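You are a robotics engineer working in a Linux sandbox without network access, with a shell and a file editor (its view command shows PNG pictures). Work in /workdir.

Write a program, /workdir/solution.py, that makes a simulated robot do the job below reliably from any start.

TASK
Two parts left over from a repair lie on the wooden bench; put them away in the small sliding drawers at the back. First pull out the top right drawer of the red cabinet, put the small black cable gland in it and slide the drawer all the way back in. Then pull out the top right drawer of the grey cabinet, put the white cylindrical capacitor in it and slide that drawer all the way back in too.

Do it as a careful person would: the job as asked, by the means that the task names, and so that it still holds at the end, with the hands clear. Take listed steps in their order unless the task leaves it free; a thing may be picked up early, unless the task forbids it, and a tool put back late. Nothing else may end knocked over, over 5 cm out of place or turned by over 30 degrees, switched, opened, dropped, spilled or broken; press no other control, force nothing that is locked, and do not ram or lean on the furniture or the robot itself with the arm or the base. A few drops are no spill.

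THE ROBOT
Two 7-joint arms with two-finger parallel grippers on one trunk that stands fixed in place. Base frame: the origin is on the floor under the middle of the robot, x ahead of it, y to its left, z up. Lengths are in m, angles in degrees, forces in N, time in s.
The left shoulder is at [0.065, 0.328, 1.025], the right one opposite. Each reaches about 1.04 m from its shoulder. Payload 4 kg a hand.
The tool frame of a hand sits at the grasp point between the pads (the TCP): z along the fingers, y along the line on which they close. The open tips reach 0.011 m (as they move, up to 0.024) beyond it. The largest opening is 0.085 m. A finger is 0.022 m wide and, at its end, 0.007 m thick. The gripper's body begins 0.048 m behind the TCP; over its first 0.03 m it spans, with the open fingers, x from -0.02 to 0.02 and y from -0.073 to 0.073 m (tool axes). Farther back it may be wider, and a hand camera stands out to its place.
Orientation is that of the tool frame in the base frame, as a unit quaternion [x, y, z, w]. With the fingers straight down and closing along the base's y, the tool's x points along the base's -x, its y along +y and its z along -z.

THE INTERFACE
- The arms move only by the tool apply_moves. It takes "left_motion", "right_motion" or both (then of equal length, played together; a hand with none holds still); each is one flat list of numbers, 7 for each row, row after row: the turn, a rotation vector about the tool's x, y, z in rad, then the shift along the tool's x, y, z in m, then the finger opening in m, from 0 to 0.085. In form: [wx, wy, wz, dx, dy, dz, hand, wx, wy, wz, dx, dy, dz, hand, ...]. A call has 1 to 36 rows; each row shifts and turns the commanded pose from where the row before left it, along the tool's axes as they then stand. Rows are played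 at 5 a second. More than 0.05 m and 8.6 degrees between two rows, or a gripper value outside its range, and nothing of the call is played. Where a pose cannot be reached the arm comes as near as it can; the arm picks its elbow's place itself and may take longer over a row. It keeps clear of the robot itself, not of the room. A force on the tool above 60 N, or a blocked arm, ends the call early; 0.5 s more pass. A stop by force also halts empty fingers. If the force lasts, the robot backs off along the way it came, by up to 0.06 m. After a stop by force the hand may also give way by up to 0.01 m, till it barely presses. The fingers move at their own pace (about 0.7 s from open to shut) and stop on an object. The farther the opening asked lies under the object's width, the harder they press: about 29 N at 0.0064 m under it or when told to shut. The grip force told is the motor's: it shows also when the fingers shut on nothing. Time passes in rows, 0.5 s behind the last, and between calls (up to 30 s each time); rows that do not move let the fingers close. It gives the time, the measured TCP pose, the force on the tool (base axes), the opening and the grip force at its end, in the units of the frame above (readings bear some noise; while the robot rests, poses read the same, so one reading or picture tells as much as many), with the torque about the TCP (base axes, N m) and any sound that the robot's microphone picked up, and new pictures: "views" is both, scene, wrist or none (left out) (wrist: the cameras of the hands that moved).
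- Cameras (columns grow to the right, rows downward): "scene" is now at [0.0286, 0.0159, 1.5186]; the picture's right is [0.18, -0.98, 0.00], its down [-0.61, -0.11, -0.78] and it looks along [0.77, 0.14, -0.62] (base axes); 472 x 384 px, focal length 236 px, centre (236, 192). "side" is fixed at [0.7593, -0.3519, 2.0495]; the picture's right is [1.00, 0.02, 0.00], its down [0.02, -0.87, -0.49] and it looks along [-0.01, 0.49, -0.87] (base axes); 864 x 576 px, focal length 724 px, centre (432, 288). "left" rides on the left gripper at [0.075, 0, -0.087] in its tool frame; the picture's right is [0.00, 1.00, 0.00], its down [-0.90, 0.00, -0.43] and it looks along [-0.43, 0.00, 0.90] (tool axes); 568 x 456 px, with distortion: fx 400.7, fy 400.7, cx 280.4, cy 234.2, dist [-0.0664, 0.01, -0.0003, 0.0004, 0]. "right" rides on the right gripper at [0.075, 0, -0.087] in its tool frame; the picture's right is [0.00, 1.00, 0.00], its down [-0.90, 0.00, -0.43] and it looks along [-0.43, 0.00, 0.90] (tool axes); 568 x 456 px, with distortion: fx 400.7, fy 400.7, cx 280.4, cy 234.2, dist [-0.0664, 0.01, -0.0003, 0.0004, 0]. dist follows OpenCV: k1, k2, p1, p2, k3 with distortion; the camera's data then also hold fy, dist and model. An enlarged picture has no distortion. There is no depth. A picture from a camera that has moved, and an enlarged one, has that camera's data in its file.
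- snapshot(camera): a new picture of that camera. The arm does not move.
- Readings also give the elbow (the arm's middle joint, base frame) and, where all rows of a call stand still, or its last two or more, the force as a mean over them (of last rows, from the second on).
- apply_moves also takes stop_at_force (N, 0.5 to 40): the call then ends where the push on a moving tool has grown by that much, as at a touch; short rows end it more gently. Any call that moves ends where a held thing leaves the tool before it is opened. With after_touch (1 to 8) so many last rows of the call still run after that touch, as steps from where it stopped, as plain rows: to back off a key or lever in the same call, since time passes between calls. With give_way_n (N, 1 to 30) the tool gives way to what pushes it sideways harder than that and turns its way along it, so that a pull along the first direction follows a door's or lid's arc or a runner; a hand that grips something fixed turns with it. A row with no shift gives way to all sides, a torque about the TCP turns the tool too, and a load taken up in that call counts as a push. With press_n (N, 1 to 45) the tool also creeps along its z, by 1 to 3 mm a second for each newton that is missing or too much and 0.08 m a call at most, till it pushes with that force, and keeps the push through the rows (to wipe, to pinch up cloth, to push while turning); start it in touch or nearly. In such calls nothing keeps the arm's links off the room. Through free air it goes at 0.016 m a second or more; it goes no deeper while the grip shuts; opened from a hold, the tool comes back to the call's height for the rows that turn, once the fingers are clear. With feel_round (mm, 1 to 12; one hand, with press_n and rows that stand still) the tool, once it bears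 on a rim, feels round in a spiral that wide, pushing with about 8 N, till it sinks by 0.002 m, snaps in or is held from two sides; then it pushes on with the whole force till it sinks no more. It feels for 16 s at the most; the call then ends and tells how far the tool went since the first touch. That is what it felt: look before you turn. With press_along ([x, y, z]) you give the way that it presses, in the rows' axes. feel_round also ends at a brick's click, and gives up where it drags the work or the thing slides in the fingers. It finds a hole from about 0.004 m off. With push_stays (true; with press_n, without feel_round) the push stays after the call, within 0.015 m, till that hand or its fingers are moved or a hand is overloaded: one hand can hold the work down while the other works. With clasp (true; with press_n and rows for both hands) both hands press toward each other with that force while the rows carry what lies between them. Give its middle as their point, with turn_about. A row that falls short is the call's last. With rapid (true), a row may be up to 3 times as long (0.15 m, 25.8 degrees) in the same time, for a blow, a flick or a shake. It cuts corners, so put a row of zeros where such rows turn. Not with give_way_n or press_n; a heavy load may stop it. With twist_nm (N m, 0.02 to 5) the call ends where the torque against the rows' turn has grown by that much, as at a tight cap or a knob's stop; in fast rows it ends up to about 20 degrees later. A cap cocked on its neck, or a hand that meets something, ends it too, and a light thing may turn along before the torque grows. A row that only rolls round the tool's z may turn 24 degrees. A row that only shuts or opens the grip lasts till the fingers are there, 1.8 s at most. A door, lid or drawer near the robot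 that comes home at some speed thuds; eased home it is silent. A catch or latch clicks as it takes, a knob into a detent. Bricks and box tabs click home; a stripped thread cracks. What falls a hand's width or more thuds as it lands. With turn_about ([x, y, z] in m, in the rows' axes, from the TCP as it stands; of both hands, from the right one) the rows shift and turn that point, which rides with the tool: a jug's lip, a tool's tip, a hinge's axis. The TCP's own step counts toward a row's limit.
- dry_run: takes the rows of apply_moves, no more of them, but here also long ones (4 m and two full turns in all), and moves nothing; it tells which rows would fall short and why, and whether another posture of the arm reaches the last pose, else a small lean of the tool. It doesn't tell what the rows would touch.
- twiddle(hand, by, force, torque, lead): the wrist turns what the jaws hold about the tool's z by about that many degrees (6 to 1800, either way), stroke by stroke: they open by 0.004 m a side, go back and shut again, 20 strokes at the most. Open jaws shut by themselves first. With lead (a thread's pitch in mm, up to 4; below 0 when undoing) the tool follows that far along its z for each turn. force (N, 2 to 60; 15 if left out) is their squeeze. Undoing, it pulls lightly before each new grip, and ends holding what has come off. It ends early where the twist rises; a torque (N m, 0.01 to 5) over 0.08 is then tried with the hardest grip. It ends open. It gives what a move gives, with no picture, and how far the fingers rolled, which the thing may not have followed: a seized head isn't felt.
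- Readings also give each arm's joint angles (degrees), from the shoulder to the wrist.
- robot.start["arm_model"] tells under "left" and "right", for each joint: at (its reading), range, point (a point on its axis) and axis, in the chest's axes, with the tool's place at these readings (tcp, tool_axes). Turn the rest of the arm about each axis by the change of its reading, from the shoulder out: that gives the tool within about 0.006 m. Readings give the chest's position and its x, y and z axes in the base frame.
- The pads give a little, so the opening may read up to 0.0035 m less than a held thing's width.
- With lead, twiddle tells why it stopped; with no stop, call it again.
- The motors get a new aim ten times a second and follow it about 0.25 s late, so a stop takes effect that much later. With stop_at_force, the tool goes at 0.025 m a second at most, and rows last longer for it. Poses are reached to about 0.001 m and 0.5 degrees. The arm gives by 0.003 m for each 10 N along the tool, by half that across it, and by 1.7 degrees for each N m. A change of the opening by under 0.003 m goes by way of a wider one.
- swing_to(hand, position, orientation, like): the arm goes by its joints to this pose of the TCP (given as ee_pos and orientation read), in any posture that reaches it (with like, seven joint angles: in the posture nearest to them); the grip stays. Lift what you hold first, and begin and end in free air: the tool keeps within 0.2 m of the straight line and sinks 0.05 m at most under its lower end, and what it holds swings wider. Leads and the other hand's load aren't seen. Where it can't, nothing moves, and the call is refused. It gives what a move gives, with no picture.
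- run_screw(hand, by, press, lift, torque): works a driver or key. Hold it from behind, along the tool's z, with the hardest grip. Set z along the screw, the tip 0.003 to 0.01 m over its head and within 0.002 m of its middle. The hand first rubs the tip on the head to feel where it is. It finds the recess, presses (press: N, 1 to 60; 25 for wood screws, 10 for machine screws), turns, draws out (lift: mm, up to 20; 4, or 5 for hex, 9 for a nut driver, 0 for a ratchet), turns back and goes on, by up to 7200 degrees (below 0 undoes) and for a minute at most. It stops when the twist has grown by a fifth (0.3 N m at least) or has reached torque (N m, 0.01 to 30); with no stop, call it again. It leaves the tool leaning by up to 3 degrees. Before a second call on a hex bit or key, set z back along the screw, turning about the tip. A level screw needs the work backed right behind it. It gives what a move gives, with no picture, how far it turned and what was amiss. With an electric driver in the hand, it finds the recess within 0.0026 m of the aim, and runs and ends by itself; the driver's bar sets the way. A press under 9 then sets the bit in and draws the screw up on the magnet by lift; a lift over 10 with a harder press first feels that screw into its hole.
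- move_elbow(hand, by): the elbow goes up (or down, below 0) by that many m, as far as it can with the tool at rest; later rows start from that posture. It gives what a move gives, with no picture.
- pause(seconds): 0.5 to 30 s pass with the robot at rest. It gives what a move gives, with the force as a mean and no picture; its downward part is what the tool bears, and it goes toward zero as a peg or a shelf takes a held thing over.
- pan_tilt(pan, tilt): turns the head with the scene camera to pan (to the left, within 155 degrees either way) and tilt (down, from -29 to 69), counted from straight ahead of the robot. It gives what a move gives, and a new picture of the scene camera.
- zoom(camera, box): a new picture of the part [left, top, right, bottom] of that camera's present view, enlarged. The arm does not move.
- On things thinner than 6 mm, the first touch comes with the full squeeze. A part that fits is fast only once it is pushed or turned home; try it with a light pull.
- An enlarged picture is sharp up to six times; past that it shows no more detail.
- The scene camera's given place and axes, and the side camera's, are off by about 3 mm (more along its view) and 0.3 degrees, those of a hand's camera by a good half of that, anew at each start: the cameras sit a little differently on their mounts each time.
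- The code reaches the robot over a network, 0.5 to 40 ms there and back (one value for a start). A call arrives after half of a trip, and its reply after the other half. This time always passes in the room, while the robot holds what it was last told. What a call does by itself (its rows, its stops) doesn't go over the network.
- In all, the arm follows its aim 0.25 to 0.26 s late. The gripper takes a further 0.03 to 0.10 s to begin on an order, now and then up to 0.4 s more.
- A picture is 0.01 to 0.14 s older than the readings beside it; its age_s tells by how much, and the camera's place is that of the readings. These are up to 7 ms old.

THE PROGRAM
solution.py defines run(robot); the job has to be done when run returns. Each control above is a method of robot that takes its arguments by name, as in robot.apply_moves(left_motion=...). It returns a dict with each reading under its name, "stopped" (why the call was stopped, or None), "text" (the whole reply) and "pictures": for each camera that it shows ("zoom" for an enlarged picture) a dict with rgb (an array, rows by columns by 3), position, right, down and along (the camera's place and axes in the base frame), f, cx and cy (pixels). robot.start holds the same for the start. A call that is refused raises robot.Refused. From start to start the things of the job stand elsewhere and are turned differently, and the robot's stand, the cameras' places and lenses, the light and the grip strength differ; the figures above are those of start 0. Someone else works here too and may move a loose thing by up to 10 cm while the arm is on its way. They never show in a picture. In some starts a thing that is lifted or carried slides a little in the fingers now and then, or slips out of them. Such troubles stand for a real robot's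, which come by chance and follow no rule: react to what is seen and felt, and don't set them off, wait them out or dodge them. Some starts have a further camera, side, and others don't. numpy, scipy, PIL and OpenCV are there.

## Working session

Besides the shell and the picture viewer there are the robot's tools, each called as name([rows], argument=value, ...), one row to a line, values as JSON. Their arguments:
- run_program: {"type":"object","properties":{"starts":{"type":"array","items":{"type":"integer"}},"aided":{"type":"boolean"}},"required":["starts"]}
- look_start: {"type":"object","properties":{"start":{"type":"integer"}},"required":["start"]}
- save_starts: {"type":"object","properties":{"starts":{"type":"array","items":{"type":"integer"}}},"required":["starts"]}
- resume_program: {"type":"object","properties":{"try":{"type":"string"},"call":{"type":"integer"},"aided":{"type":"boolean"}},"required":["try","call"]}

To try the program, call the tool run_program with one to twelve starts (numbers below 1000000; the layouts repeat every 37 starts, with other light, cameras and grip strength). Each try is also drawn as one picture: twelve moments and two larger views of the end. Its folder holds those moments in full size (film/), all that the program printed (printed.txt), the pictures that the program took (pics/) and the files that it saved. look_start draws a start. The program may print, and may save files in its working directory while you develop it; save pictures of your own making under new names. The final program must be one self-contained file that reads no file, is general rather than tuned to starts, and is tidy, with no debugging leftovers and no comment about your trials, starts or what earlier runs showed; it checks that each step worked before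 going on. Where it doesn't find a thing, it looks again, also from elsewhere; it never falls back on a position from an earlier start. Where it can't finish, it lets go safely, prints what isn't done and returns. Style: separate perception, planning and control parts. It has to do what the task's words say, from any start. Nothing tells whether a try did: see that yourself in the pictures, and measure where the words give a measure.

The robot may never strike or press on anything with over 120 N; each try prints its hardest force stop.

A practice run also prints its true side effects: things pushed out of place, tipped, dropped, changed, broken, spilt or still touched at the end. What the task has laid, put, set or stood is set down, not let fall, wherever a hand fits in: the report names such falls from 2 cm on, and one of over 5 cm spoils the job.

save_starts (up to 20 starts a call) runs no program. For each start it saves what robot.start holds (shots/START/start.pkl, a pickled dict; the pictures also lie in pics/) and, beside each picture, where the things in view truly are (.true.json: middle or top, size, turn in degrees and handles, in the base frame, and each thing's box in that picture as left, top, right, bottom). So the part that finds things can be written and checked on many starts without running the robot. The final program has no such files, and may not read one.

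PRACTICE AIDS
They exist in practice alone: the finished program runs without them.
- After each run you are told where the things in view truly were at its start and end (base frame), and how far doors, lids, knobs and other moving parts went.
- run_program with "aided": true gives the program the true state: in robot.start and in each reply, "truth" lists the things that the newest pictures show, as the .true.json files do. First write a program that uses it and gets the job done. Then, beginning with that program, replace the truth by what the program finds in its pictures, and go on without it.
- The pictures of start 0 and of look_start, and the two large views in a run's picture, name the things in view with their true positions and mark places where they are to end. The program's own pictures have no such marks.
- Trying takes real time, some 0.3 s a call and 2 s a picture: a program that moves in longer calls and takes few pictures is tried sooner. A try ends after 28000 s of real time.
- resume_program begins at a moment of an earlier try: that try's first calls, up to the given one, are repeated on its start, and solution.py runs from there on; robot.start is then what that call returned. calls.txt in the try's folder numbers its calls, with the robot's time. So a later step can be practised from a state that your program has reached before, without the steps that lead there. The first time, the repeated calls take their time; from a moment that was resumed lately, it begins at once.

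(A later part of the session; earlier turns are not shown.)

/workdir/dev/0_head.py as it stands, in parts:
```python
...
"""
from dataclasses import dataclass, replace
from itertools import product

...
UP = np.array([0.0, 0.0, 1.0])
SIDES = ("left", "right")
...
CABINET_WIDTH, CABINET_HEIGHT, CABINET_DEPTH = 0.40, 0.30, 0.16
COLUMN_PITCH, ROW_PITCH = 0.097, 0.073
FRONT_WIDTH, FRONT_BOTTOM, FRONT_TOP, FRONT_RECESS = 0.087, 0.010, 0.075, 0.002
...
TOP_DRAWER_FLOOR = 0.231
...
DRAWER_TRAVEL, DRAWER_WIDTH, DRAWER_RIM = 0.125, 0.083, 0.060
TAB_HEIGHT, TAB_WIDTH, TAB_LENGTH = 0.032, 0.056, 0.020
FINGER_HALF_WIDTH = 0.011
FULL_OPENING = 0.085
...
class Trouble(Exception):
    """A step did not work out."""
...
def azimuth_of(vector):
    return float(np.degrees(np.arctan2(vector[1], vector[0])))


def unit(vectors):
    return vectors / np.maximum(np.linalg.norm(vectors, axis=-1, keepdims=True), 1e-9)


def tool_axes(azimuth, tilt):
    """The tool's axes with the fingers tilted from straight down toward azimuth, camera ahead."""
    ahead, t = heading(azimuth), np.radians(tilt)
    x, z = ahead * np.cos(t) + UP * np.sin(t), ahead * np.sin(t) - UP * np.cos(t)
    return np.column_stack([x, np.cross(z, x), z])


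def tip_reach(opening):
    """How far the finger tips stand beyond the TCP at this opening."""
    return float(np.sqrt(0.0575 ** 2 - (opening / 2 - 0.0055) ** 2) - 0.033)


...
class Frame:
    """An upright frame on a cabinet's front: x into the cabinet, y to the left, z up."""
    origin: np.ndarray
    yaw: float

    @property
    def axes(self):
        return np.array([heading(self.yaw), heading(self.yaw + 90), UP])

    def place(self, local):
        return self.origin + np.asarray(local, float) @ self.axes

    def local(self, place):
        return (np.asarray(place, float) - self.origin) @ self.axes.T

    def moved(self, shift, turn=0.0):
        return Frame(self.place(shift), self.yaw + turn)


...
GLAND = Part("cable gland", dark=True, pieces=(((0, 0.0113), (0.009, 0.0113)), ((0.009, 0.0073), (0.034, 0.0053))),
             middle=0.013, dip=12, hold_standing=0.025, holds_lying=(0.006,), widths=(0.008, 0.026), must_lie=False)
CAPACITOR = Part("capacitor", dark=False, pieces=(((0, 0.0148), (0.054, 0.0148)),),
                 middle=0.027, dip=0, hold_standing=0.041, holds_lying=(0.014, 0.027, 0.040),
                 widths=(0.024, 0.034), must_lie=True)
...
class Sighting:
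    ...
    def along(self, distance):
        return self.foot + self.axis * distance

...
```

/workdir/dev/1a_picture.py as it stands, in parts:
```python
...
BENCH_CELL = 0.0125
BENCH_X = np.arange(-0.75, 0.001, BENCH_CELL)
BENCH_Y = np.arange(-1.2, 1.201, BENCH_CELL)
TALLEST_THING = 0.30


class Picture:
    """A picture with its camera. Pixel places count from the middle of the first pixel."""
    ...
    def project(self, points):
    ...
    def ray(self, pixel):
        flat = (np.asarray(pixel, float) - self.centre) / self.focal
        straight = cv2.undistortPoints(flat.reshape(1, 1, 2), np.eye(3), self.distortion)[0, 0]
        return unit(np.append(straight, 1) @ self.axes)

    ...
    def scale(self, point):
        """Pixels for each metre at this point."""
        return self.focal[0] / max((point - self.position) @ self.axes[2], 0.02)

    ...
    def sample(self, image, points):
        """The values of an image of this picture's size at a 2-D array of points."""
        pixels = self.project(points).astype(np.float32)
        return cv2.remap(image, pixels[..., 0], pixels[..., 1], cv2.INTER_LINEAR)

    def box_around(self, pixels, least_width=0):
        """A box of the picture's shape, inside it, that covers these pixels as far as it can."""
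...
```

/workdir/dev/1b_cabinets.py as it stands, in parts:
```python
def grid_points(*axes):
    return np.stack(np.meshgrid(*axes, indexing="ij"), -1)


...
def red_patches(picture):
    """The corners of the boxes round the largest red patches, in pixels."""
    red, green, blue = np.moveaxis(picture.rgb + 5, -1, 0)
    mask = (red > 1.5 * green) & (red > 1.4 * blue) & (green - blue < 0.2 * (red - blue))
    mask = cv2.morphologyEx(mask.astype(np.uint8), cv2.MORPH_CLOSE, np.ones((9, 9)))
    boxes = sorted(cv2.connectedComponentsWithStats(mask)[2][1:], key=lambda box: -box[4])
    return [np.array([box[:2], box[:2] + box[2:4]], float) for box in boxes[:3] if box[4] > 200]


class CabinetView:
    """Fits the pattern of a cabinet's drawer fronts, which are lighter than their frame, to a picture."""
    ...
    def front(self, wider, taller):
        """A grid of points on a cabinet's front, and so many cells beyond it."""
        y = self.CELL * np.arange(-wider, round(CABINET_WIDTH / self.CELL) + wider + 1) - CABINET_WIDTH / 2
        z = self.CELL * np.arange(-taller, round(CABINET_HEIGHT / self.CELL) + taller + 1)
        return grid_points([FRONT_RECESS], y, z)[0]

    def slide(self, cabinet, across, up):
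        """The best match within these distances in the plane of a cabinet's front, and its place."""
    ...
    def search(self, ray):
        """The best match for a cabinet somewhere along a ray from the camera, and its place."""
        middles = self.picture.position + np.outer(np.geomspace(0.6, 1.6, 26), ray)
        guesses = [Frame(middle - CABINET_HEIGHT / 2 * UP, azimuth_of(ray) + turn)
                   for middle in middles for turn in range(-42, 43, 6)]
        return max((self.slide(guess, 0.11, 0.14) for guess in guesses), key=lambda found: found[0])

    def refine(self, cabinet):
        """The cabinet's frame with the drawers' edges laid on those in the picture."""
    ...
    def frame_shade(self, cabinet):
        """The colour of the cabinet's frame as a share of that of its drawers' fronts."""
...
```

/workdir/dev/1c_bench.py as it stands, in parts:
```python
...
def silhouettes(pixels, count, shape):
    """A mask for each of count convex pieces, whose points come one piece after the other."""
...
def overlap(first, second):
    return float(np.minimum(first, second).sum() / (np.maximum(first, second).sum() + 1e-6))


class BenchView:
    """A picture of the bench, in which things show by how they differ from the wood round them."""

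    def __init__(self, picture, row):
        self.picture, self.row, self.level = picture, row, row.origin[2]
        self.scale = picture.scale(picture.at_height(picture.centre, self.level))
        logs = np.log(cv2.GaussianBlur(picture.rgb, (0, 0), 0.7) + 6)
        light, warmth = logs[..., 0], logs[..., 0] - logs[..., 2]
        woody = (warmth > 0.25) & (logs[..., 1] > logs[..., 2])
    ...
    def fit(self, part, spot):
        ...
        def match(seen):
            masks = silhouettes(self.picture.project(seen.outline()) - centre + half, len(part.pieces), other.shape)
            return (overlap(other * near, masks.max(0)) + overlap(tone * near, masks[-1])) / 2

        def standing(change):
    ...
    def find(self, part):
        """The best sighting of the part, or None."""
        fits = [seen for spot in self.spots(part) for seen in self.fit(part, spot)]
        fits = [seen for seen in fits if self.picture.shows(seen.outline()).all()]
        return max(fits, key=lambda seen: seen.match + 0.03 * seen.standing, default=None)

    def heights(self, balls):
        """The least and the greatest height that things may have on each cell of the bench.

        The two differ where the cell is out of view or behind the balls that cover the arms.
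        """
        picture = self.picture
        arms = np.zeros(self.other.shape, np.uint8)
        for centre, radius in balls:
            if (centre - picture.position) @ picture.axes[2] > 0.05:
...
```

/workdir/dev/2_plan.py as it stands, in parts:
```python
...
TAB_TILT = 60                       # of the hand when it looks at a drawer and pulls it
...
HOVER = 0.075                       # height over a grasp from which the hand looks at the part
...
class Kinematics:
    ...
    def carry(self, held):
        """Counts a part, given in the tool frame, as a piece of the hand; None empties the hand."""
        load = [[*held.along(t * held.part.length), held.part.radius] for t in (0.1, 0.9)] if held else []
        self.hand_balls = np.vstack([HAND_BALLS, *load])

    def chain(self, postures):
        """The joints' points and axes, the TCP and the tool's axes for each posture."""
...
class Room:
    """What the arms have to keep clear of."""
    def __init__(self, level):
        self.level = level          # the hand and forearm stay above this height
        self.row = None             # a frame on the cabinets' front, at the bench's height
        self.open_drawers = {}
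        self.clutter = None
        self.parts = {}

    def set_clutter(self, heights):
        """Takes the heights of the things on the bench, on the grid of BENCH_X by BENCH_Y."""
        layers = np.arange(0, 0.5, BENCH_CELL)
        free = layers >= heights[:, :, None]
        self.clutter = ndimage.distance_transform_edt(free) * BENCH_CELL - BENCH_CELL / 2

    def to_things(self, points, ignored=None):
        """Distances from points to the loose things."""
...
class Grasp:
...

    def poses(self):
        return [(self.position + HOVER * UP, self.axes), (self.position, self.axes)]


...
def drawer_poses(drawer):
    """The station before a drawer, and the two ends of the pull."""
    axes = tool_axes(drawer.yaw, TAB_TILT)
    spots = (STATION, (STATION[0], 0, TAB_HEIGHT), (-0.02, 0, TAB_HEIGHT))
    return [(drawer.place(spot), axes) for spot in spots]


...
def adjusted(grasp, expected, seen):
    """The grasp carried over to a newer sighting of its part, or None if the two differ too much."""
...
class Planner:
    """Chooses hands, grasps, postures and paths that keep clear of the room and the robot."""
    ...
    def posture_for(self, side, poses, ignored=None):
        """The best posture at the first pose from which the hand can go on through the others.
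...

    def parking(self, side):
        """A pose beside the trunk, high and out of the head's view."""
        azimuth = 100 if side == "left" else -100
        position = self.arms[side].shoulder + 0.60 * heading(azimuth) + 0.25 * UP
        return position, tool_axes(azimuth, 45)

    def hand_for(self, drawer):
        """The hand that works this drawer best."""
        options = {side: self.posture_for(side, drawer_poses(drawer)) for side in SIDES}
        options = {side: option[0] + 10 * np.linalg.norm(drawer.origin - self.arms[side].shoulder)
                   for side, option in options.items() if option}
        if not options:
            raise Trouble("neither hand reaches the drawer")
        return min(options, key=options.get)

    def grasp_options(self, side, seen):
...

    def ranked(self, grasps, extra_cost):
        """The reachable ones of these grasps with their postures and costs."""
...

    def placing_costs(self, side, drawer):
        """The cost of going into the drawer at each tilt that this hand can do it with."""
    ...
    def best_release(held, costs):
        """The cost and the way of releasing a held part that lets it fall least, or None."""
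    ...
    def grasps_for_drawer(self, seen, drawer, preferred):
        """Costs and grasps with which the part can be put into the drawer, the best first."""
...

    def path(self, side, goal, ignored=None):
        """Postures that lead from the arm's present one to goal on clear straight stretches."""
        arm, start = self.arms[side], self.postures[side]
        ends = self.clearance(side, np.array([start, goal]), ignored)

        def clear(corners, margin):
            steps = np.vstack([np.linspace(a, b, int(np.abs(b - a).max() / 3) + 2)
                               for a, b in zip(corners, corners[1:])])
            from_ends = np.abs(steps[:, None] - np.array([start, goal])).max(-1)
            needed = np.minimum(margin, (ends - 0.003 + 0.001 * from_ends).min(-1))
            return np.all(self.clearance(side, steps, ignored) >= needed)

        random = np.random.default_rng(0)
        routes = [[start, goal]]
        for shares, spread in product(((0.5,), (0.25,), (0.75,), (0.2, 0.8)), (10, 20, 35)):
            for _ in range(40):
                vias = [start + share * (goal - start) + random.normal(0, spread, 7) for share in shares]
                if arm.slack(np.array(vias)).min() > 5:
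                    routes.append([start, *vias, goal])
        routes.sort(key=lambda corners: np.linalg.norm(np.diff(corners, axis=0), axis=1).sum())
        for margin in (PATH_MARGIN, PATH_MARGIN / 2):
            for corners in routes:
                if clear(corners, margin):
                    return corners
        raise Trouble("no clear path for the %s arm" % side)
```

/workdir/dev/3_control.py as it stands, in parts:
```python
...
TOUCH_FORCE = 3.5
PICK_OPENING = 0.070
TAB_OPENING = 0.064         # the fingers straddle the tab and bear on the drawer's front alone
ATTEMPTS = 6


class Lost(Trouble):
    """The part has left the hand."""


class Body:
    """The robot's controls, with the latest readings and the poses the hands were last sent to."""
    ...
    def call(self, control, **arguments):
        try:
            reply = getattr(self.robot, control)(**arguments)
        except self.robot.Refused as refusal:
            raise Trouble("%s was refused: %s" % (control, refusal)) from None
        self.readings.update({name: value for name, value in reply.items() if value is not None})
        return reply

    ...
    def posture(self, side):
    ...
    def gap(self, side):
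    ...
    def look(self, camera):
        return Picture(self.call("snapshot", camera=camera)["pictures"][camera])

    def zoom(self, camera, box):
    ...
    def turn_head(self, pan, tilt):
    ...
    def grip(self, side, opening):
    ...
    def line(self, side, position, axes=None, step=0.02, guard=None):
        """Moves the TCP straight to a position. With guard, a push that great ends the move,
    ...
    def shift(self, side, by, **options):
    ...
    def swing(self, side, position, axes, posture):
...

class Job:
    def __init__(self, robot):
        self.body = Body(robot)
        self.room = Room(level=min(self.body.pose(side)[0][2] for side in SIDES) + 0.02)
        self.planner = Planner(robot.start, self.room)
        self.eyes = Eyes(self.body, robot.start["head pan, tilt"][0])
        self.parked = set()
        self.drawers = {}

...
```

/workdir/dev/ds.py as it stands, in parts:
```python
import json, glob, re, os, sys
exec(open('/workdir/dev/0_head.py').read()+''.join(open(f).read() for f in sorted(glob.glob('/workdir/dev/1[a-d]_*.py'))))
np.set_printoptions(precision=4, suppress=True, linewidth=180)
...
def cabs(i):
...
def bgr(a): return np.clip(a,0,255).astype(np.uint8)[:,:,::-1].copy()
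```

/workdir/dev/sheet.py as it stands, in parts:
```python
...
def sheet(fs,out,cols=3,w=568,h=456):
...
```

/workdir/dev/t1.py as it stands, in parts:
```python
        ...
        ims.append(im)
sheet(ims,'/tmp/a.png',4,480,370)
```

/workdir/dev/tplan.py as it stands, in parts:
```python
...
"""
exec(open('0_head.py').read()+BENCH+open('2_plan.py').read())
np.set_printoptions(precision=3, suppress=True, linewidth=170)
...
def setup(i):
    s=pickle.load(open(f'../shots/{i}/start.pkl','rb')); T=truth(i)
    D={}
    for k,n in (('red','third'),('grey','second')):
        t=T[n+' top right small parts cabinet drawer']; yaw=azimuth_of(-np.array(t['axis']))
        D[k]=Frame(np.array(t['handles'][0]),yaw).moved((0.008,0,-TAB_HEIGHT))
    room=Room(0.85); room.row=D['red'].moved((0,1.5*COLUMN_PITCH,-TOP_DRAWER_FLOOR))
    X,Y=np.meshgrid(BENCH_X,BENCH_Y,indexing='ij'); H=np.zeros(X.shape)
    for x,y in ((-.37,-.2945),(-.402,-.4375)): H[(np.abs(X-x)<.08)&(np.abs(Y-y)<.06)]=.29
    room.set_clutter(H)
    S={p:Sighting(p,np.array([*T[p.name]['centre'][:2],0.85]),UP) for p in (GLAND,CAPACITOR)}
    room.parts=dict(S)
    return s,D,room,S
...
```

```bash
cd /workdir/dev; python3 - <<'EOF'
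s=open('1c_bench.py').read()
s=s.replace('''            return (overlap(other * near, masks.max(0)) + overlap(tone * near, masks[-1])) / 2
''','''            likeness = (overlap(other * near, masks.max(0)) + overlap(tone * near, masks[-1])) / 2
            return likeness * (1 - 0.7 * np.average(other, weights=near * (1 - masks.max(0)) + 1e-6))
''')
s=s.replace('''        return max(fits, key=lambda seen: seen.match + 0.03 * seen.standing, default=None)
''','''        return best_of(seen for seen in fits if seen.match > LEAST_MATCH[part.dark])
''')
s=s.replace('''class BenchView:''','''def best_of(sightings):
    """The best of these sightings, or None. Where the outline leaves it open, a part is taken to stand."""
    return max(filter(None, sightings), key=lambda seen: seen.match + 0.08 * seen.standing, default=None)


class BenchView:''')
a=s.index('    def heights(self, balls):')
s=s[:a]+'''    def covered_by(self, balls):
        """The mask of the pixels that these balls hide."""
        mask = np.zeros(self.other.shape, bool)
        sphere = unit(grid_points(*[(-1, -0.4, 0.4, 1)] * 3).reshape(-1, 3))
        for centre, radius in balls:
            if (centre - self.picture.position) @ self.picture.axes[2] > 0.05:
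                mask |= silhouettes(self.picture.project(centre + (radius + 0.015) * sphere), 1, mask.shape)[0] > 0
        return mask

    def large_things(self, within):
        """The mask of the things that are larger than the parts. Stains and glare have no dark in them."""
        size = int(0.06 * self.scale) | 1
        things = cv2.morphologyEx(((self.other > 0.6) & within).astype(np.uint8), cv2.MORPH_CLOSE,
                                  cv2.getStructuringElement(cv2.MORPH_ELLIPSE, (size, size)))
        labels, count = ndimage.label(things)
        solid = ndimage.sum(self.dark, labels, np.arange(count + 1)) > (0.03 * self.scale) ** 2
        return (things > 0) & solid[labels]

    def heights(self, arm_balls):
        """The least and the greatest height that things may have on each cell of the bench.

        The two differ where a cell is out of view or behind an arm.
        """
        picture, arms = self.picture, self.covered_by(arm_balls)
        cells = self.row.place(grid_points(BENCH_X, BENCH_Y, [0])[:, :, 0])
        wood, visible = (picture.sample(np.float32(mask & ~arms), cells) > 0.5 for mask in (self.other < 0.5, True))
        on_bench = BENCH_X > BENCH_X[np.argmax(wood.sum(1) > 0.4 * visible.sum(1) + 5)] + 0.03
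        near_view = cells[on_bench][picture.shows(cells[on_bench], -100)]
        if len(near_view) < 100:
            raise Trouble("the bench is not in view")
        top = silhouettes(picture.project(near_view), 1, arms.shape)[0] > 0.5
        things = self.large_things(top & ~arms)
        least, greatest = (
            BENCH_CELL * np.cumprod([picture.sample(np.float32(mask), cells + height * UP) > 0.5
                                     for height in np.arange(0.005, TALLEST_THING, BENCH_CELL)], 0).sum(0)
            for mask in (things, things | arms & top))
        greatest[~picture.shows(cells, 2) & on_bench[:, None]] = TALLEST_THING
        return least, greatest


def new_patch_in_drawer(before, after, drawer):
    """The area of the largest patch in an open drawer that differs between two like pictures."""
    inside = drawer.place(grid_points((-DRAWER_TRAVEL, 0.02), (-DRAWER_WIDTH / 2, DRAWER_WIDTH / 2), (0, 0.04)))
    region = silhouettes(after.project(inside.reshape(-1, 3)), 1, after.rgb.shape[:2])[0] > 0.5
    old, new = (np.log(cv2.GaussianBlur(picture.rgb, (0, 0), 2) + 10) for picture in (before, after))
    change = np.abs(new - old - np.median((new - old)[region], 0)).max(-1)
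    middle = drawer.place((-DRAWER_TRAVEL / 2, 0, 0.015))
    size = int(0.006 * after.scale(middle))
    labels, count = ndimage.label(ndimage.binary_opening((change > 0.10) & region, np.ones((size, size))))
    return np.bincount(labels[labels > 0], minlength=1).max() / after.scale(middle) ** 2


'''
open('1c_bench.py','w').write(s)
s=open('1a_picture.py').read()
s=s.replace('TALLEST_THING = 0.30\n','''TALLEST_THING = 0.30
# How well an outline has to match a picture to count: of a pale part, and of a dark one.
LEAST_MATCH = (0.62, 0.48)
''')
open('1a_picture.py','w').write(s)
s=open('1b_cabinets.py').read()
s=s.replace('"""The corners of the boxes round the largest red patches, in pixels."""','"""The middles of the largest red patches, in pixels."""')
s=s.replace("return [np.array([box[:2], box[:2] + box[2:4]], float) for box in boxes[:3] if box[4] > 200]","return [box[:2] + box[2:4] / 2 for box in boxes[:3] if box[4] > 200]")
s=s.replace("self.slide(guess, 0.11, 0.14)","self.slide(guess, 0.11, 0.18)")
open('1b_cabinets.py','w').write(s)
EOF
cat > 1d_eyes.py <<'EOF'
class Eyes:
    """Aims the cameras, and finds the things in their pictures."""

    def __init__(self, body):
        self.body = body
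        self.first_pan = body.readings["head pan, tilt"][0]
        self.head = Picture(body.readings["pictures"]["scene"]).position

    def face(self, point):
        sight = unit(point - self.head)
        return self.body.turn_head(azimuth_of(sight), -np.degrees(np.arcsin(sight[2])))

    def close_up(self, points, least_width=0):
        wide = self.face(points.mean(0))
        return self.body.zoom("scene", wide.box_around(wide.project(points), least_width))

    def find_red_cabinet(self):
        for turn in (0, -40, 40, -90, 90):
            wide = self.body.turn_head(self.first_pan + turn, 36)
            for patch in red_patches(wide):
                view = CabinetView(self.body.zoom("scene", wide.box_around(patch, 0.8 * wide.focal[0])))
                match, cabinet = view.search(wide.ray(patch))
                if match > 0.45:
                    cabinet = view.refine(cabinet)
                    red, green, _ = view.frame_shade(cabinet)
                    if red > 1.4 * green:
                        return cabinet
        raise Trouble("the red cabinet is not in sight")

    def find_grey_cabinet(self, red):
        """Goes through the cabinets in line with the red one for that with a light, colourless frame."""
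        for slot in (1, -1, 2, -2):
            guess = red.moved((0, slot * (CABINET_WIDTH + 0.05), 0))
            view = CabinetView(self.close_up(guess.place(grid_points([0], (-0.3, 0.3), (-0.03, 0.33)).reshape(-1, 3))))
            match, cabinet = view.slide(guess, 0.12, 0.02)
            if match > 0.33:
                cabinet = view.refine(cabinet)
                if view.frame_shade(cabinet).min() > 0.55:
                    return cabinet
        raise Trouble("the grey cabinet is not in sight")

    def check_cabinet(self, side, cabinet):
        """The cabinet's frame, as a hand's camera sees it from close by."""
        view = CabinetView(self.body.look(side))
        match, cabinet = view.slide(cabinet, 0.028, 0.032)
        if match < 0.15:
            raise Trouble("the cabinet is not where it was seen")
        return view.refine(cabinet)

    def find_parts(self, wide, row, parts, places):
        """Looks for the parts in enlarged pieces of the head's present view that cover these places."""
        size = np.array([wide.width, wide.height]) / 3
        corners = grid_points(*[np.linspace(0, 2, 13)] * 2).reshape(-1, 2) * size
        pixels = wide.project(places[wide.shows(places, 8)])
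        covers = np.all(np.abs(pixels - corners[:, None] - size / 2) < size / 2 - 8, -1)
        found = dict.fromkeys(parts)
        while covers.sum(1).max() > 3:
            best = covers.sum(1).argmax()
            view = BenchView(self.body.zoom("scene", wide.box_around(corners[best] + size / 2, size[0])), row)
            found = {part: best_of([seen, view.find(part)]) for part, seen in found.items()}
            covers = covers[:, ~covers[best]]
        return {part: seen for part, seen in found.items() if seen}

    def find_from_hand(self, side, row, part):
        return BenchView(self.body.look(side), row).find(part)


EOF
python3 - <<'EOF'
s=open('/workdir/dev/2_plan.py').read()
s=s.replace('''        self.clutter = None
        self.parts = {}

    def set_clutter(self, heights):
        """Takes the heights of the things on the bench, on the grid of BENCH_X by BENCH_Y."""
        layers = np.arange(0, 0.5, BENCH_CELL)
        free = layers >= heights[:, :, None]
        self.clutter = ndimage.distance_transform_edt(free) * BENCH_CELL - BENCH_CELL / 2
''','''        self.heights = np.full((len(BENCH_X), len(BENCH_Y)), TALLEST_THING)
        self.clutter = None
        self.parts = {}

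    def cells(self):
        return self.row.place(grid_points(BENCH_X, BENCH_Y, [0])[:, :, 0])

    def narrow_down(self, least, greatest, shoulders):
        """Takes in new bounds on the heights of the things on the bench."""
        self.heights = np.clip(self.heights, least, greatest)
        for shoulder in shoulders:
            beside = np.linalg.norm((self.cells() - shoulder)[..., :2], axis=-1) < 0.19
            self.heights[beside] = least[beside]
        free = np.arange(0, 0.5, BENCH_CELL) >= ndimage.grey_opening(self.heights, (2, 2))[:, :, None]
        self.clutter = ndimage.distance_transform_edt(free) * BENCH_CELL - BENCH_CELL / 2
''')
s=s.replace('''    def parking(self, side):
        """A pose beside the trunk, high and out of the head's view."""
        azimuth = 100 if side == "left" else -100
''','''    def parking(self, side, aside):
        """A pose beside the trunk, high and out of the head's view."""
        azimuth = aside if side == "left" else -aside
''')
s=s.replace('''    def hand_for(self, drawer):''','''    def arm_balls(self):
        """Centres and radii of balls that cover both arms as they stand."""
        balls = [(arm.shoulder, 0.075) for arm in self.arms.values()]
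        for side, arm in self.arms.items():
            centres, radii = arm.balls(self.postures[side])
            balls += zip(centres[0], radii)
        return balls

    def reachable_places(self):
        """Places all over the bench that a hand may get to."""
        places = self.room.cells()[BENCH_X > -0.6][::3, ::3].reshape(-1, 3)
        reach = np.min([np.linalg.norm(places - arm.shoulder, axis=1) for arm in self.arms.values()], 0)
        return places[reach < 0.95]

    def lookouts(self, side):
        """Poses from which a hand's camera looks straight down on the bench."""
        row = self.room.row
        poses = [(row.place((-0.3, y, 0.42)), tool_axes(row.yaw, 25)) for y in (0.1, -0.25, 0.5)]
        return [pose for pose in poses if self.posture_for(side, [pose])]

    def hand_for(self, drawer):''')
s=s.replace('''    def path(self, side, goal, ignored=None):''','''    def ways_to_set_down(self, grasp, spots):
        """Costs and grasps that have the held part rest on one of these spots, the best first."""
        drop = grasp.axes @ (grasp.held.centre * [1, 0, 1])
        options = []
        for rank, spot in enumerate(spots):
            turned = [replace(grasp, azimuth=azimuth) for azimuth in np.arange(-180, 180, 30.0)]
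            moved = [replace(way, position=np.append((spot - way.axes @ way.held.centre)[:2], grasp.position[2]))
                     for way in turned]
            options += self.ranked(moved, rank)
        return sorted(options, key=lambda option: option[0])

    def handy_spots(self, drawer):
        """Free spots on the bench before a drawer, the freest first."""
        spots = drawer.place(grid_points((-0.25, -0.33), (-0.1, 0, 0.1, 0.2), [-TOP_DRAWER_FLOOR]).reshape(-1, 3))
        room = self.room.to_things(spots)
        return [spots[i] for i in np.argsort(-np.minimum(room, 0.2), kind="stable") if room[i] > 0.08]

    def grasps_for_moving(self, seen, spots):
        """Costs and grasps with which the part can be moved to one of these spots."""
        options = [option for side in SIDES for alike in self.grasp_options(side, seen)
                   for option in self.ranked(alike, abs(alike[0].tilt - 15) / 30)]
        options.sort(key=lambda option: option[0])
        return [option for option in options[:6] if self.ways_to_set_down(option[1], spots)]

    def path(self, side, goal, ignored=None):''').replace("        drop = grasp.axes @ (grasp.held.centre * [1, 0, 1])\n","")
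open('/workdir/dev/2_plan.py','w').write(s)

s=open('/workdir/dev/3_control.py').read()
s=s.replace('''ATTEMPTS = 6


class Lost(Trouble):
    """The part has left the hand."""
''','''PARKING_AZIMUTHS = (100, 122)


class Refusal(Trouble):
    """The robot turned a call down, and nothing moved."""


def keep_trying(times, step, *arguments):
    for tries_left in reversed(range(times)):
        try:
            return step(*arguments)
        except Trouble as trouble:
            if not tries_left:
                raise
            print("Trying again: %s." % trouble)
''')
s=s.replace('raise Trouble("%s was refused','raise Refusal("%s was refused')
a=s.index('class Job:')
s=s[:a]+'''class Arms:
    """Takes the arms through the room on planned paths."""

    def __init__(self, body, planner):
        self.body, self.planner = body, planner
        self.parked = {}
        self.grasp = None           # of the part that a hand holds

    def update_planner(self):
        self.planner.postures = {side: self.body.posture(side) for side in SIDES}

    def take_hold(self, grasp):
        self.grasp = grasp
        self.planner.arms[grasp.side].carry(grasp.held)

    def lose_hold(self):
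        self.planner.arms[self.grasp.side].carry(None)
        self.grasp = None

    def check_hold(self):
        grasp = self.grasp
        if grasp and not grasp.fits(self.body.gap(grasp.side)):
            self.lose_hold()
            raise Trouble("the %s slipped out of the fingers" % grasp.held.part.name)

    def travel(self, side, poses, ignored=None):
        """Takes the hand to the first of these poses, in a posture that suits them all."""
        self.update_planner()
        option = self.planner.posture_for(side, poses, ignored)
        if option is None:
            raise Trouble("the %s hand cannot get to its place" % side)
        corners = self.planner.path(side, option[1], ignored)
        stops = np.vstack([corners[0]] + [np.linspace(a, b, int(np.abs(b - a).max() / 40) + 2)[1:]
                                          for a, b in zip(corners, corners[1:])])
        self.parked.pop(side, None)
        for start, end in zip(stops, stops[1:]):
            _, _, positions, axes = self.planner.arms[side].chain(np.linspace(start, end, 4)[1:])
            if np.array_equal(end, stops[-1]):
                positions[-1], axes[-1] = poses[0]
            try:
                self.body.swing(side, positions[-1], axes[-1], end)
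            except Refusal:
                for pose in zip(positions, axes):
                    if self.body.line(side, *pose, step=0.01, guard=10):
                        raise Trouble("something is in the way of the %s hand" % side) from None
            self.check_hold()
        self.update_planner()

    def park(self, sides=SIDES, aside=PARKING_AZIMUTHS[0]):
        for side in sides:
            if self.parked.get(side) != aside:
                self.travel(side, [self.planner.parking(side, aside)])
                self.parked[side] = aside

    def go(self, side, poses, ignored=None):
        """Travels with the other arm out of the way."""
        self.park([other for other in SIDES if other != side and other not in self.parked])
        self.travel(side, poses, ignored)


class Drawer:
    """The top right drawer of a cabinet, and the way a hand works it.

    Its frame lies on the cabinet's front, in the middle of the drawer's floor.
    """

    IN_CABINET = np.array([0, -1.5 * COLUMN_PITCH, TOP_DRAWER_FLOOR])

    def __init__(self, colour, cabinet, arms, eyes):
        self.colour, self.arms, self.eyes = colour, arms, eyes
        self.body, self.room = arms.body, arms.planner.room
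        self.frame = cabinet.moved(self.IN_CABINET)
        self.side = None
        self.empty = None           # a picture of it, open, from the station

    @property
    def is_open(self):
        return self.colour in self.room.open_drawers

    def at_tab(self, distance, opening):
        """The TCP's place when the fingers' foremost corners are this far before the shut drawer."""
        tilt = np.radians(TAB_TILT)
        ahead = tip_reach(opening) * np.sin(tilt) + FINGER_HALF_WIDTH * np.cos(tilt)
        return self.frame.place((FRONT_RECESS - ahead - distance, 0, TAB_HEIGHT - 0.001))

    def fingers_out(self, opening):
        """How far the fingers are from where they bear on the shut drawer."""
        return (self.at_tab(0, opening) - self.body.pose(self.side)[0]) @ self.frame.axes[0]

    def go_to_station(self):
        poses = drawer_poses(self.frame)
        position, axes = self.body.aims[self.side]
        turn = np.degrees(Rotation.from_matrix(axes.T @ poses[0][1]).magnitude())
        if np.linalg.norm(position - poses[0][0]) < 0.16 and turn < 35 and self.frame.local(position)[2] > 0:
            self.body.line(self.side, *poses[0])
        else:
            self.arms.go(self.side, poses)

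    def withdraw(self):
        """Lets go of the tab and takes the hand back to the station."""
        self.body.grip(self.side, CLEAR_OPENING)
        self.body.shift(self.side, -0.03 * self.frame.axes[0], step=0.008)
        self.go_to_station()

    def pinch_tab(self):
        if abs(self.body.grip(self.side, TAB_WIDTH - 0.012) - TAB_WIDTH) > 0.004:
            raise Trouble("the fingers missed the tab of the %s cabinet's drawer" % self.colour)

    def feel_for_tab(self):
        """Corrects the frame by touch: across by pinching the tab, and in depth on the drawer's front."""
        body, side = self.body, self.side
        inward, across, _ = self.frame.axes
        body.line(side, self.at_tab(0.045, TAB_WIDTH), tool_axes(self.frame.yaw, TAB_TILT))
        if body.line(side, self.at_tab(0.007, TAB_WIDTH), step=0.005, guard=TOUCH_FORCE):
            body.shift(side, -0.007 * inward)
        self.pinch_tab()
        for _ in range(2):
            body.shift(side, across * ((body.pose(side)[0] - body.aims[side][0]) @ across))
        self.frame = self.frame.moved((0, self.frame.local(body.pose(side)[0])[1], 0))
        body.grip(side, TAB_OPENING)
        if not body.line(side, self.at_tab(-0.012, TAB_OPENING), step=0.002, guard=TOUCH_FORCE):
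            raise Trouble("the front of the %s cabinet's drawer is not where it was seen" % self.colour)
        self.frame = self.frame.moved((-self.fingers_out(TAB_OPENING), 0, 0))

    def pull(self):
        """Pulls the drawer out to its stop, from where the fingers bear on its front."""
        body, side = self.body, self.side
        body.line(side, self.at_tab(self.fingers_out(TAB_OPENING) + 0.003, TAB_WIDTH))
        self.pinch_tab()
        self.room.open_drawers[self.colour] = self.frame
        body.line(side, self.at_tab(DRAWER_TRAVEL - 0.009, TAB_WIDTH), step=0.005, guard=25)
        body.line(side, self.at_tab(DRAWER_TRAVEL + 0.009, TAB_WIDTH), step=0.002, guard=6)
        if abs(body.gap(side) - TAB_WIDTH) > 0.004 or self.fingers_out(TAB_WIDTH) < DRAWER_TRAVEL - 0.004:
            raise Trouble("the %s cabinet's drawer did not come right out" % self.colour)

    def open(self):
        if self.is_open:
            self.shut()
        self.arms.update_planner()
        self.side = self.side or self.arms.planner.hand_for(self.frame)
        self.go_to_station()
        self.body.grip(self.side, CLEAR_OPENING)
        cabinet = self.eyes.check_cabinet(self.side, self.frame.moved(-self.IN_CABINET))
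        self.frame = cabinet.moved(self.IN_CABINET)
        try:
            self.feel_for_tab()
            self.pull()
        finally:
            self.withdraw()
        self.empty = self.body.look(self.side)

    def shows(self, part):
        """Whether the part is seen in the open drawer."""
        self.go_to_station()
        self.body.grip(self.side, CLEAR_OPENING)
        area = new_patch_in_drawer(self.empty, self.body.look(self.side), self.frame)
        return area > 0.2 * 2 * part.radius * part.length

    def shut(self):
        """Eases the drawer home. Where it sticks, it is pulled out again."""
        body, side = self.body, self.side
        self.go_to_station()
        body.grip(side, TAB_OPENING + 0.004)
        try:
            body.line(side, self.at_tab(DRAWER_TRAVEL + 0.035, TAB_OPENING))
            body.line(side, self.at_tab(0.012, TAB_OPENING), step=0.005, guard=10)
            body.grip(side, TAB_OPENING)
            body.line(side, self.at_tab(-0.008, TAB_OPENING), step=0.002, guard=5)
            left_open = self.fingers_out(TAB_OPENING)
            if left_open > 0.0025:
                self.pull()
                raise Trouble("the %s cabinet's drawer stuck %.0f mm from shut" % (self.colour, 1000 * left_open))
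            if left_open < -0.004:
                raise Trouble("the fingers missed the %s cabinet's drawer" % self.colour)
            del self.room.open_drawers[self.colour]
        finally:
            self.withdraw()


class Job:
    def __init__(self, robot):
        self.body = Body(robot)
        self.room = Room(level=min(self.body.pose(side)[0][2] for side in SIDES) + 0.02)
        self.planner = Planner(robot.start, self.room)
        self.arms = Arms(self.body, self.planner)
        self.eyes = Eyes(self.body)
        self.first_view = Picture(robot.start["pictures"]["scene"]), self.planner.arm_balls()
        self.parkings = cycle(PARKING_AZIMUTHS)
        self.on_bench = [GLAND, CAPACITOR]

    # ---- looking about

    def find_drawers(self):
        self.arms.park(aside=next(self.parkings))
        red = self.eyes.find_red_cabinet()
        cabinets = {"red": red, "grey": self.eyes.find_grey_cabinet(red)}
        self.room.row, self.room.level = red, red.origin[2]
        with suppress(Trouble):
            self.map_bench(*self.first_view)
        return {colour: Drawer(colour, cabinet, self.arms, self.eyes) for colour, cabinet in cabinets.items()}

    def map_bench(self, picture, arm_balls):
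        bounds = BenchView(picture, self.room.row).heights(arm_balls)
        self.room.narrow_down(*bounds, [arm.shoulder for arm in self.planner.arms.values()])

    def look_over_bench(self):
        wide = self.eyes.face(self.room.row.place((-0.3, 0.05, 0)))
        self.arms.update_planner()
        self.map_bench(wide, self.planner.arm_balls())
        return wide

    def survey(self, aside=PARKING_AZIMUTHS[0]):
        """Maps the bench with the arms out of the view, and finds the parts on it."""
        self.arms.park(aside=aside)
        wide = self.look_over_bench()
        self.room.parts = self.eyes.find_parts(wide, self.room.row, self.on_bench, self.planner.reachable_places())

    def search_for(self, part):
        """Looks for a part with the head, past the arms in two ways, then from above with each hand."""
        for aside in PARKING_AZIMUTHS:
            self.survey(aside)
            if part in self.room.parts:
                return
        for side in SIDES:
            for pose in self.planner.lookouts(side):
                self.arms.go(side, [pose])
                self.body.grip(side, FULL_OPENING)
                seen = self.eyes.find_from_hand(side, self.room.row, part)
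                if seen:
                    self.room.parts[part] = seen
                    return
        raise Trouble("the %s is nowhere in sight" % part.name)

    # ---- handling a part

    def hover_over(self, part, choose):
        """Brings a hand over the part and looks again. Returns the grasp for what it sees."""
        for _ in range(4):
            self.arms.update_planner()
            grasp = choose(self.room.parts[part])
            self.arms.go(grasp.side, grasp.poses(), part)
            self.body.grip(grasp.side, CLEAR_OPENING)
            expected = self.room.parts.pop(part)
            seen = self.eyes.find_from_hand(grasp.side, self.room.row, part)
            if seen is None:
                raise Trouble("the %s is no longer where it was seen" % part.name)
            self.room.parts[part] = seen
            grasp = adjusted(grasp, expected, seen)
            if grasp:
                return grasp
        raise Trouble("the %s does not stay where it is seen" % part.name)

    def pick(self, part, choose):
        body, grasp = self.body, self.hover_over(part, choose)
        side, (hover, spot) = grasp.side, (position for position, _ in grasp.poses())
        del self.room.parts[part]
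        try:
            body.grip(side, grasp.opening)
            body.line(side, spot + 0.05 * UP, grasp.axes, step=0.01)
            if body.line(side, spot, step=0.005, guard=TOUCH_FORCE):
                body.shift(side, 0.003 * UP)
            if body.aims[side][0][2] > spot[2] + 0.008:
                raise Trouble("something is in the way of the fingers beside the %s" % part.name)
            if not grasp.fits(body.grip(side, 0)):
                body.grip(side, grasp.opening)
                raise Trouble("the fingers missed the %s" % part.name)
            self.arms.take_hold(replace(grasp, position=body.aims[side][0]))
        finally:
            body.line(side, hover, step=0.01)
        self.arms.check_hold()

    def let_go(self):
        side = self.arms.grasp.side
        self.arms.check_hold()
        self.body.grip(side, self.body.gap(side) + 0.008)
        self.arms.lose_hold()

    def set_down(self, spots):
        """Sets the held part down on the first of these spots on the bench that suits the arm."""
        self.arms.update_planner()
        ways = self.planner.ways_to_set_down(self.arms.grasp, spots)
        if not ways:
            raise Trouble("there is no place to set the part down")
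        way = ways[0][1]
        hover, spot = (position for position, _ in way.poses())
        self.arms.go(way.side, way.poses())
        try:
            if not self.body.line(way.side, spot + 0.012 * UP, step=0.005, guard=TOUCH_FORCE):
                self.body.line(way.side, spot - 0.01 * UP, step=0.002, guard=TOUCH_FORCE)
            self.let_go()
            self.body.grip(way.side, way.opening)
        finally:
            self.body.line(way.side, hover, step=0.01)

    def put_in(self, drawer):
        """Lowers the held part into the open drawer till it or the hand touches, and lets go."""
        body, grasp = self.body, self.arms.grasp
        side = grasp.side
        self.arms.update_planner()
        option = self.planner.best_release(grasp.held, self.planner.placing_costs(side, drawer.frame))
        if option is None:
            raise Trouble("the %s is held badly for the drawer" % grasp.held.part.name)
        poses = option[1].poses(drawer.frame)
        above, spot = (position for position, _ in poses)
        self.arms.go(side, poses)
        try:
            if not body.line(side, spot + 0.015 * UP, step=0.005, guard=TOUCH_FORCE):
                body.line(side, spot - 0.014 * UP, step=0.002, guard=TOUCH_FORCE)
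            if body.aims[side][0][2] > spot[2] + 0.022:
                raise Trouble("something is in the way of the hand over the drawer")
            body.shift(side, np.clip(spot[2] - body.aims[side][0][2], 0.002, 0.005) * UP)
            self.let_go()
        finally:
            body.line(side, above, step=0.008)

    def put_back(self):
        """Sets down what a hand still holds, near where it was taken up."""
        with suppress(Trouble):
            self.arms.check_hold()
        grasp = self.arms.grasp
        if grasp:
            self.set_down([grasp.position + grasp.axes @ grasp.held.centre])

    def choose_grasp(self, seen, drawer):
        options = (self.planner.grasps_for_drawer(seen, drawer.frame, drawer.side)
                   or self.planner.grasps_for_moving(seen, self.planner.handy_spots(drawer.frame)))
        if not options:
            del self.room.parts[seen.part]
            raise Trouble("no hand can get at the %s" % seen.part.name)
        return options[0][1]

    def load(self, part, drawer):
        """Gets the part into the open drawer, from wherever it is now."""
        self.put_back()
        if part not in self.room.parts:
            if drawer.shows(part):
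                return
            self.search_for(part)
        self.pick(part, lambda seen: self.choose_grasp(seen, drawer))
        grasp = self.arms.grasp
        if not self.planner.best_release(grasp.held, self.planner.placing_costs(grasp.side, drawer.frame)):
            self.set_down(self.planner.handy_spots(drawer.frame))
            raise Trouble("the %s had to be moved to a better place first" % part.name)
        self.put_in(drawer)
        if not drawer.shows(part):
            raise Trouble("the %s is not seen in the drawer" % part.name)

    # ---- the whole job

    def put_away(self, part, drawer):
        keep_trying(2, self.survey)
        try:
            keep_trying(3, drawer.open)
            self.room.level = drawer.frame.origin[2] - TOP_DRAWER_FLOOR
            self.room.row = self.room.row.moved((self.room.level - self.room.row.origin[2]) * UP)
            with suppress(Trouble):
                self.look_over_bench()
            keep_trying(7, self.load, part, drawer)
            self.on_bench.remove(part)
        finally:
            keep_trying(2, self.put_back)
            if drawer.is_open:
                keep_trying(3, drawer.shut)

    def carry_out(self):
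        """Does the job. Returns what is not done."""
        tasks = {GLAND: "red", CAPACITOR: "grey"}
        not_done = []
        try:
            for side in SIDES:
                self.body.shift(side, 0.09 * UP, step=0.01)
            drawers = keep_trying(3, self.find_drawers)
        except Trouble as trouble:
            return ["nothing is put away: %s" % trouble]
        for part, colour in tasks.items():
            try:
                self.put_away(part, drawers[colour])
            except Trouble as trouble:
                not_done.append("putting the %s away in the %s cabinet: %s" % (part.name, colour, trouble))
        with suppress(Trouble):
            self.arms.park()
        return not_done


def run(robot):
    not_done = Job(robot).carry_out()
    for what in not_done:
        print("Not done: %s." % what)
    if not not_done:
        print("Both parts are put away, and both drawers are shut.")
'''
s=s.replace("PICK_OPENING = 0.070\n","CLEAR_OPENING = 0.078       # the fingers are clear of a tab, and of the camera's view\n")
open('/workdir/dev/3_control.py','w').write(s)

s=open('/workdir/dev/2_plan.py').read()
s=s.replace('''    def poses(self):
        return [(self.position + HOVER''','''    @property
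    def opening(self):
        """Of the fingers on their way down."""
        return self.held.part.widths[1] + 0.03

    def fits(self, gap):
        return self.held.part.widths[0] < gap < self.held.part.widths[1]

    def poses(self):
        return [(self.position + HOVER''')
open('/workdir/dev/2_plan.py','w').write(s)
s=open('/workdir/dev/0_head.py').read()
s=s.replace("from dataclasses import dataclass, replace\nfrom itertools import product","from contextlib import suppress\nfrom dataclasses import dataclass, replace\nfrom itertools import cycle, product")
open('/workdir/dev/0_head.py','w').write(s)
EOF
cat > trace.py <<'EOF'


# ---- development trace
import sys, pickle
np.set_printoptions(precision=4, suppress=True, linewidth=200)
_call = Body.call
_print = print
TRUTH = {}
def log(*a):
    with open('trace.txt', 'a') as f: _print(*a, file=f)
def print(*a):
    _print(*a); log('!!', *a)
def _traced(self, control, **a):
    who = [f.f_code.co_name for f in (sys._getframe(i) for i in range(1, 5)) if f.f_code.co_name not in ('play', 'run', 'w', 'shift')]
    self.n = getattr(self, 'n', 0) + 1
    for t in self.readings.get('truth', []): TRUTH[t['name']] = t
    try:
        r = _call(self, control, **a)
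    except Trouble as e:
        log(self.n, who, 'REFUSED', e, a); _print('refused', control); raise
    for t in r.get('truth') or []: TRUTH[t['name']] = t
    side = a.get('hand') or ('left' if 'left_motion' in a else 'right' if 'right_motion' in a else None)
    if side:
        log(self.n, '%.0fs' % r['time_s'], '<'.join(who[:2]), side[0], self.pose(side)[0], 'F', r[side + '_ft_force'], 'gap', r[side + '_finger_gap'],
              'q', np.round(self.posture(side)).astype(int), ('like d%.0f' % np.abs(self.posture(side) - a['like']).max()) if 'like' in a else '',
              ('TOUCH' if 'as much as was asked' in r['stopped'] else 'STOP ' + r['stopped']) if r['stopped'] else '', [l for l in r['text'].split('\n') if 'sound' in l or 'heard' in l] or '')
    else:
        log(self.n, '<'.join(who[:3]), control, a)
    return r
Body.call = _traced
def _show(v):
    if isinstance(v, Frame): return 'Frame %s yaw %.2f' % (v.origin, v.yaw)
    if isinstance(v, Sighting):
        t = TRUTH.get(v.part.name)
        return '%s mid %s %s match %.2f' % (v.part.name, v.along(v.part.length / 2), 'standing' if v.standing else 'lying %.0f' % azimuth_of(v.axis), v.match) + (' TRUE %s tilt %s yaw %s' % (t['centre'], t.get('tilt'), t.get('yaw')) if t else '')
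    if isinstance(v, Grasp): return 'Grasp %s az %.0f tilt %.0f %s' % (v.side, v.azimuth, v.tilt, v.position)
    if isinstance(v, dict): return '; '.join(_show(x) for x in v.values())
    if isinstance(v, (tuple, list)): return ' '.join(_show(x) for x in v)
    return '%.5f' % v if isinstance(v, float) else str(v)
def _wrap(owner, name):
    f = owner[name] if isinstance(owner, dict) else getattr(owner, name)
    def w(*a, **k):
        r = f(*a, **k); log('  >', name, _show(r)); return r
    if isinstance(owner, dict): owner[name] = w
    else: setattr(owner, name, w)
for _n in ('find_red_cabinet', 'find_grey_cabinet', 'check_cabinet', 'find_parts', 'find_from_hand'): _wrap(Eyes, _n)
_wrap(BenchView, 'find'); _wrap(CabinetView, 'frame_shade'); _wrap(Job, 'choose_grasp'); _wrap(globals(), 'new_patch_in_drawer')
_nd = Room.narrow_down
def _narrow(self, least, greatest, shoulders):
    _nd(self, least, greatest, shoulders); self.k = getattr(self, 'k', 0) + 1
    cv2.imwrite('map%d.png' % self.k, (np.vstack([m[::-1, ::-1] for m in (least, greatest, self.heights)]) * 800).astype(np.uint8))
Room.narrow_down = _narrow
_ab = Planner.arm_balls
def _balls(self):
    r = _ab(self); self.k = getattr(self, 'k', 0) + 1; pickle.dump(r, open('balls%d.pkl' % self.k, 'wb')); return r
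Planner.arm_balls = _balls
EOF
cat > build.sh <<'EOF'
#!/bin/bash
cd /workdir/dev; cat 0_head.py 1a_picture.py 1b_cabinets.py 1c_bench.py 1d_eyes.py 2_plan.py 3_control.py "$@" > ../solution.py; python3 -m py_compile ../solution.py && python3 -m pyflakes ../solution.py 2>/dev/null; wc -l ../solution.py
EOF
chmod +x build.sh
cat > survey_only.py <<'EOF'
def run(robot):
    job = Job(robot)
    for side in SIDES: job.body.shift(side, 0.09 * UP, step=0.01)
    drawers = keep_trying(3, job.find_drawers)
    job.survey()
    for k, n in (('red', 'third'), ('grey', 'second')):
        t = TRUTH[n + ' top right small parts cabinet drawer']; yaw = azimuth_of(-np.array(t['axis']))
        print(k, (1000 * Frame(np.array(t['handles'][0]), yaw).moved((0.008, 0, -TAB_HEIGHT)).local(drawers[k].frame.origin)).round(1), round(drawers[k].frame.yaw - yaw, 2))
    print(_show(job.room.parts))
EOF
./build.sh trace.py survey_only.py
cat > t8.py <<'EOF'
from ds import *
import pickle
exec(open('2_plan.py').read())
ims=[]
for i in (0,4,8,17,18,22):
    s=pickle.load(open(f'../shots/{i}/start.pkl','rb')); row=cabs(i)['red']; room=Room(.85); room.row=row; P=Planner(s,room)
    p=Picture(s['pictures']['scene']); v=BenchView(p,row); a,b=v.heights(P.arm_balls())
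    im=p.rgb.copy(); im[v.covered_by(P.arm_balls())]*=[.6,1,.6]
    ims+=[bgr(im),bgr(np.dstack([v.other,v.dark,v.pale])*255),bgr(np.dstack([np.vstack([a[::-1,::-1],b[::-1,::-1]])*800]*3))]
    print(i,[ (x and (x.foot.round(3),x.standing,round(x.match,2))) for x in (v.find(GLAND),v.find(CAPACITOR))])
sheet(ims,'/tmp/a.png',6,320,260)
EOF
python3 t8.py
```

```text
1528 ../solution.py
0 [(array([0.521, 0.801, 0.862]), np.False_, np.float64(0.65)), (array([ 0.557, -0.02 ,  0.85 ]), np.True_, np.float64(0.88))]
4 [(array([0.865, 0.195, 0.862]), np.False_, np.float64(0.63)), (array([ 0.254, -0.395,  0.85 ]), np.True_, np.float64(0.72))]
8 [(array([0.912, 0.213, 0.862]), np.False_, np.float64(0.62)), (array([ 0.448, -0.411,  0.85 ]), np.True_, np.float64(0.84))]
17 [(array([ 0.388, -0.269,  0.862]), np.False_, np.float64(0.7)), (array([ 0.37 , -0.066,  0.85 ]), np.True_, np.float64(0.89))]
18 [(array([-0.188,  0.868,  0.862]), np.False_, np.float64(0.66)), (array([0.492, 0.251, 0.85 ]), np.True_, np.float64(0.84))]
22 [(array([0.628, 0.331, 0.85 ]), np.True_, np.float64(0.5)), (array([ 0.208, -0.179,  0.85 ]), np.True_, np.float64(0.94))]
```

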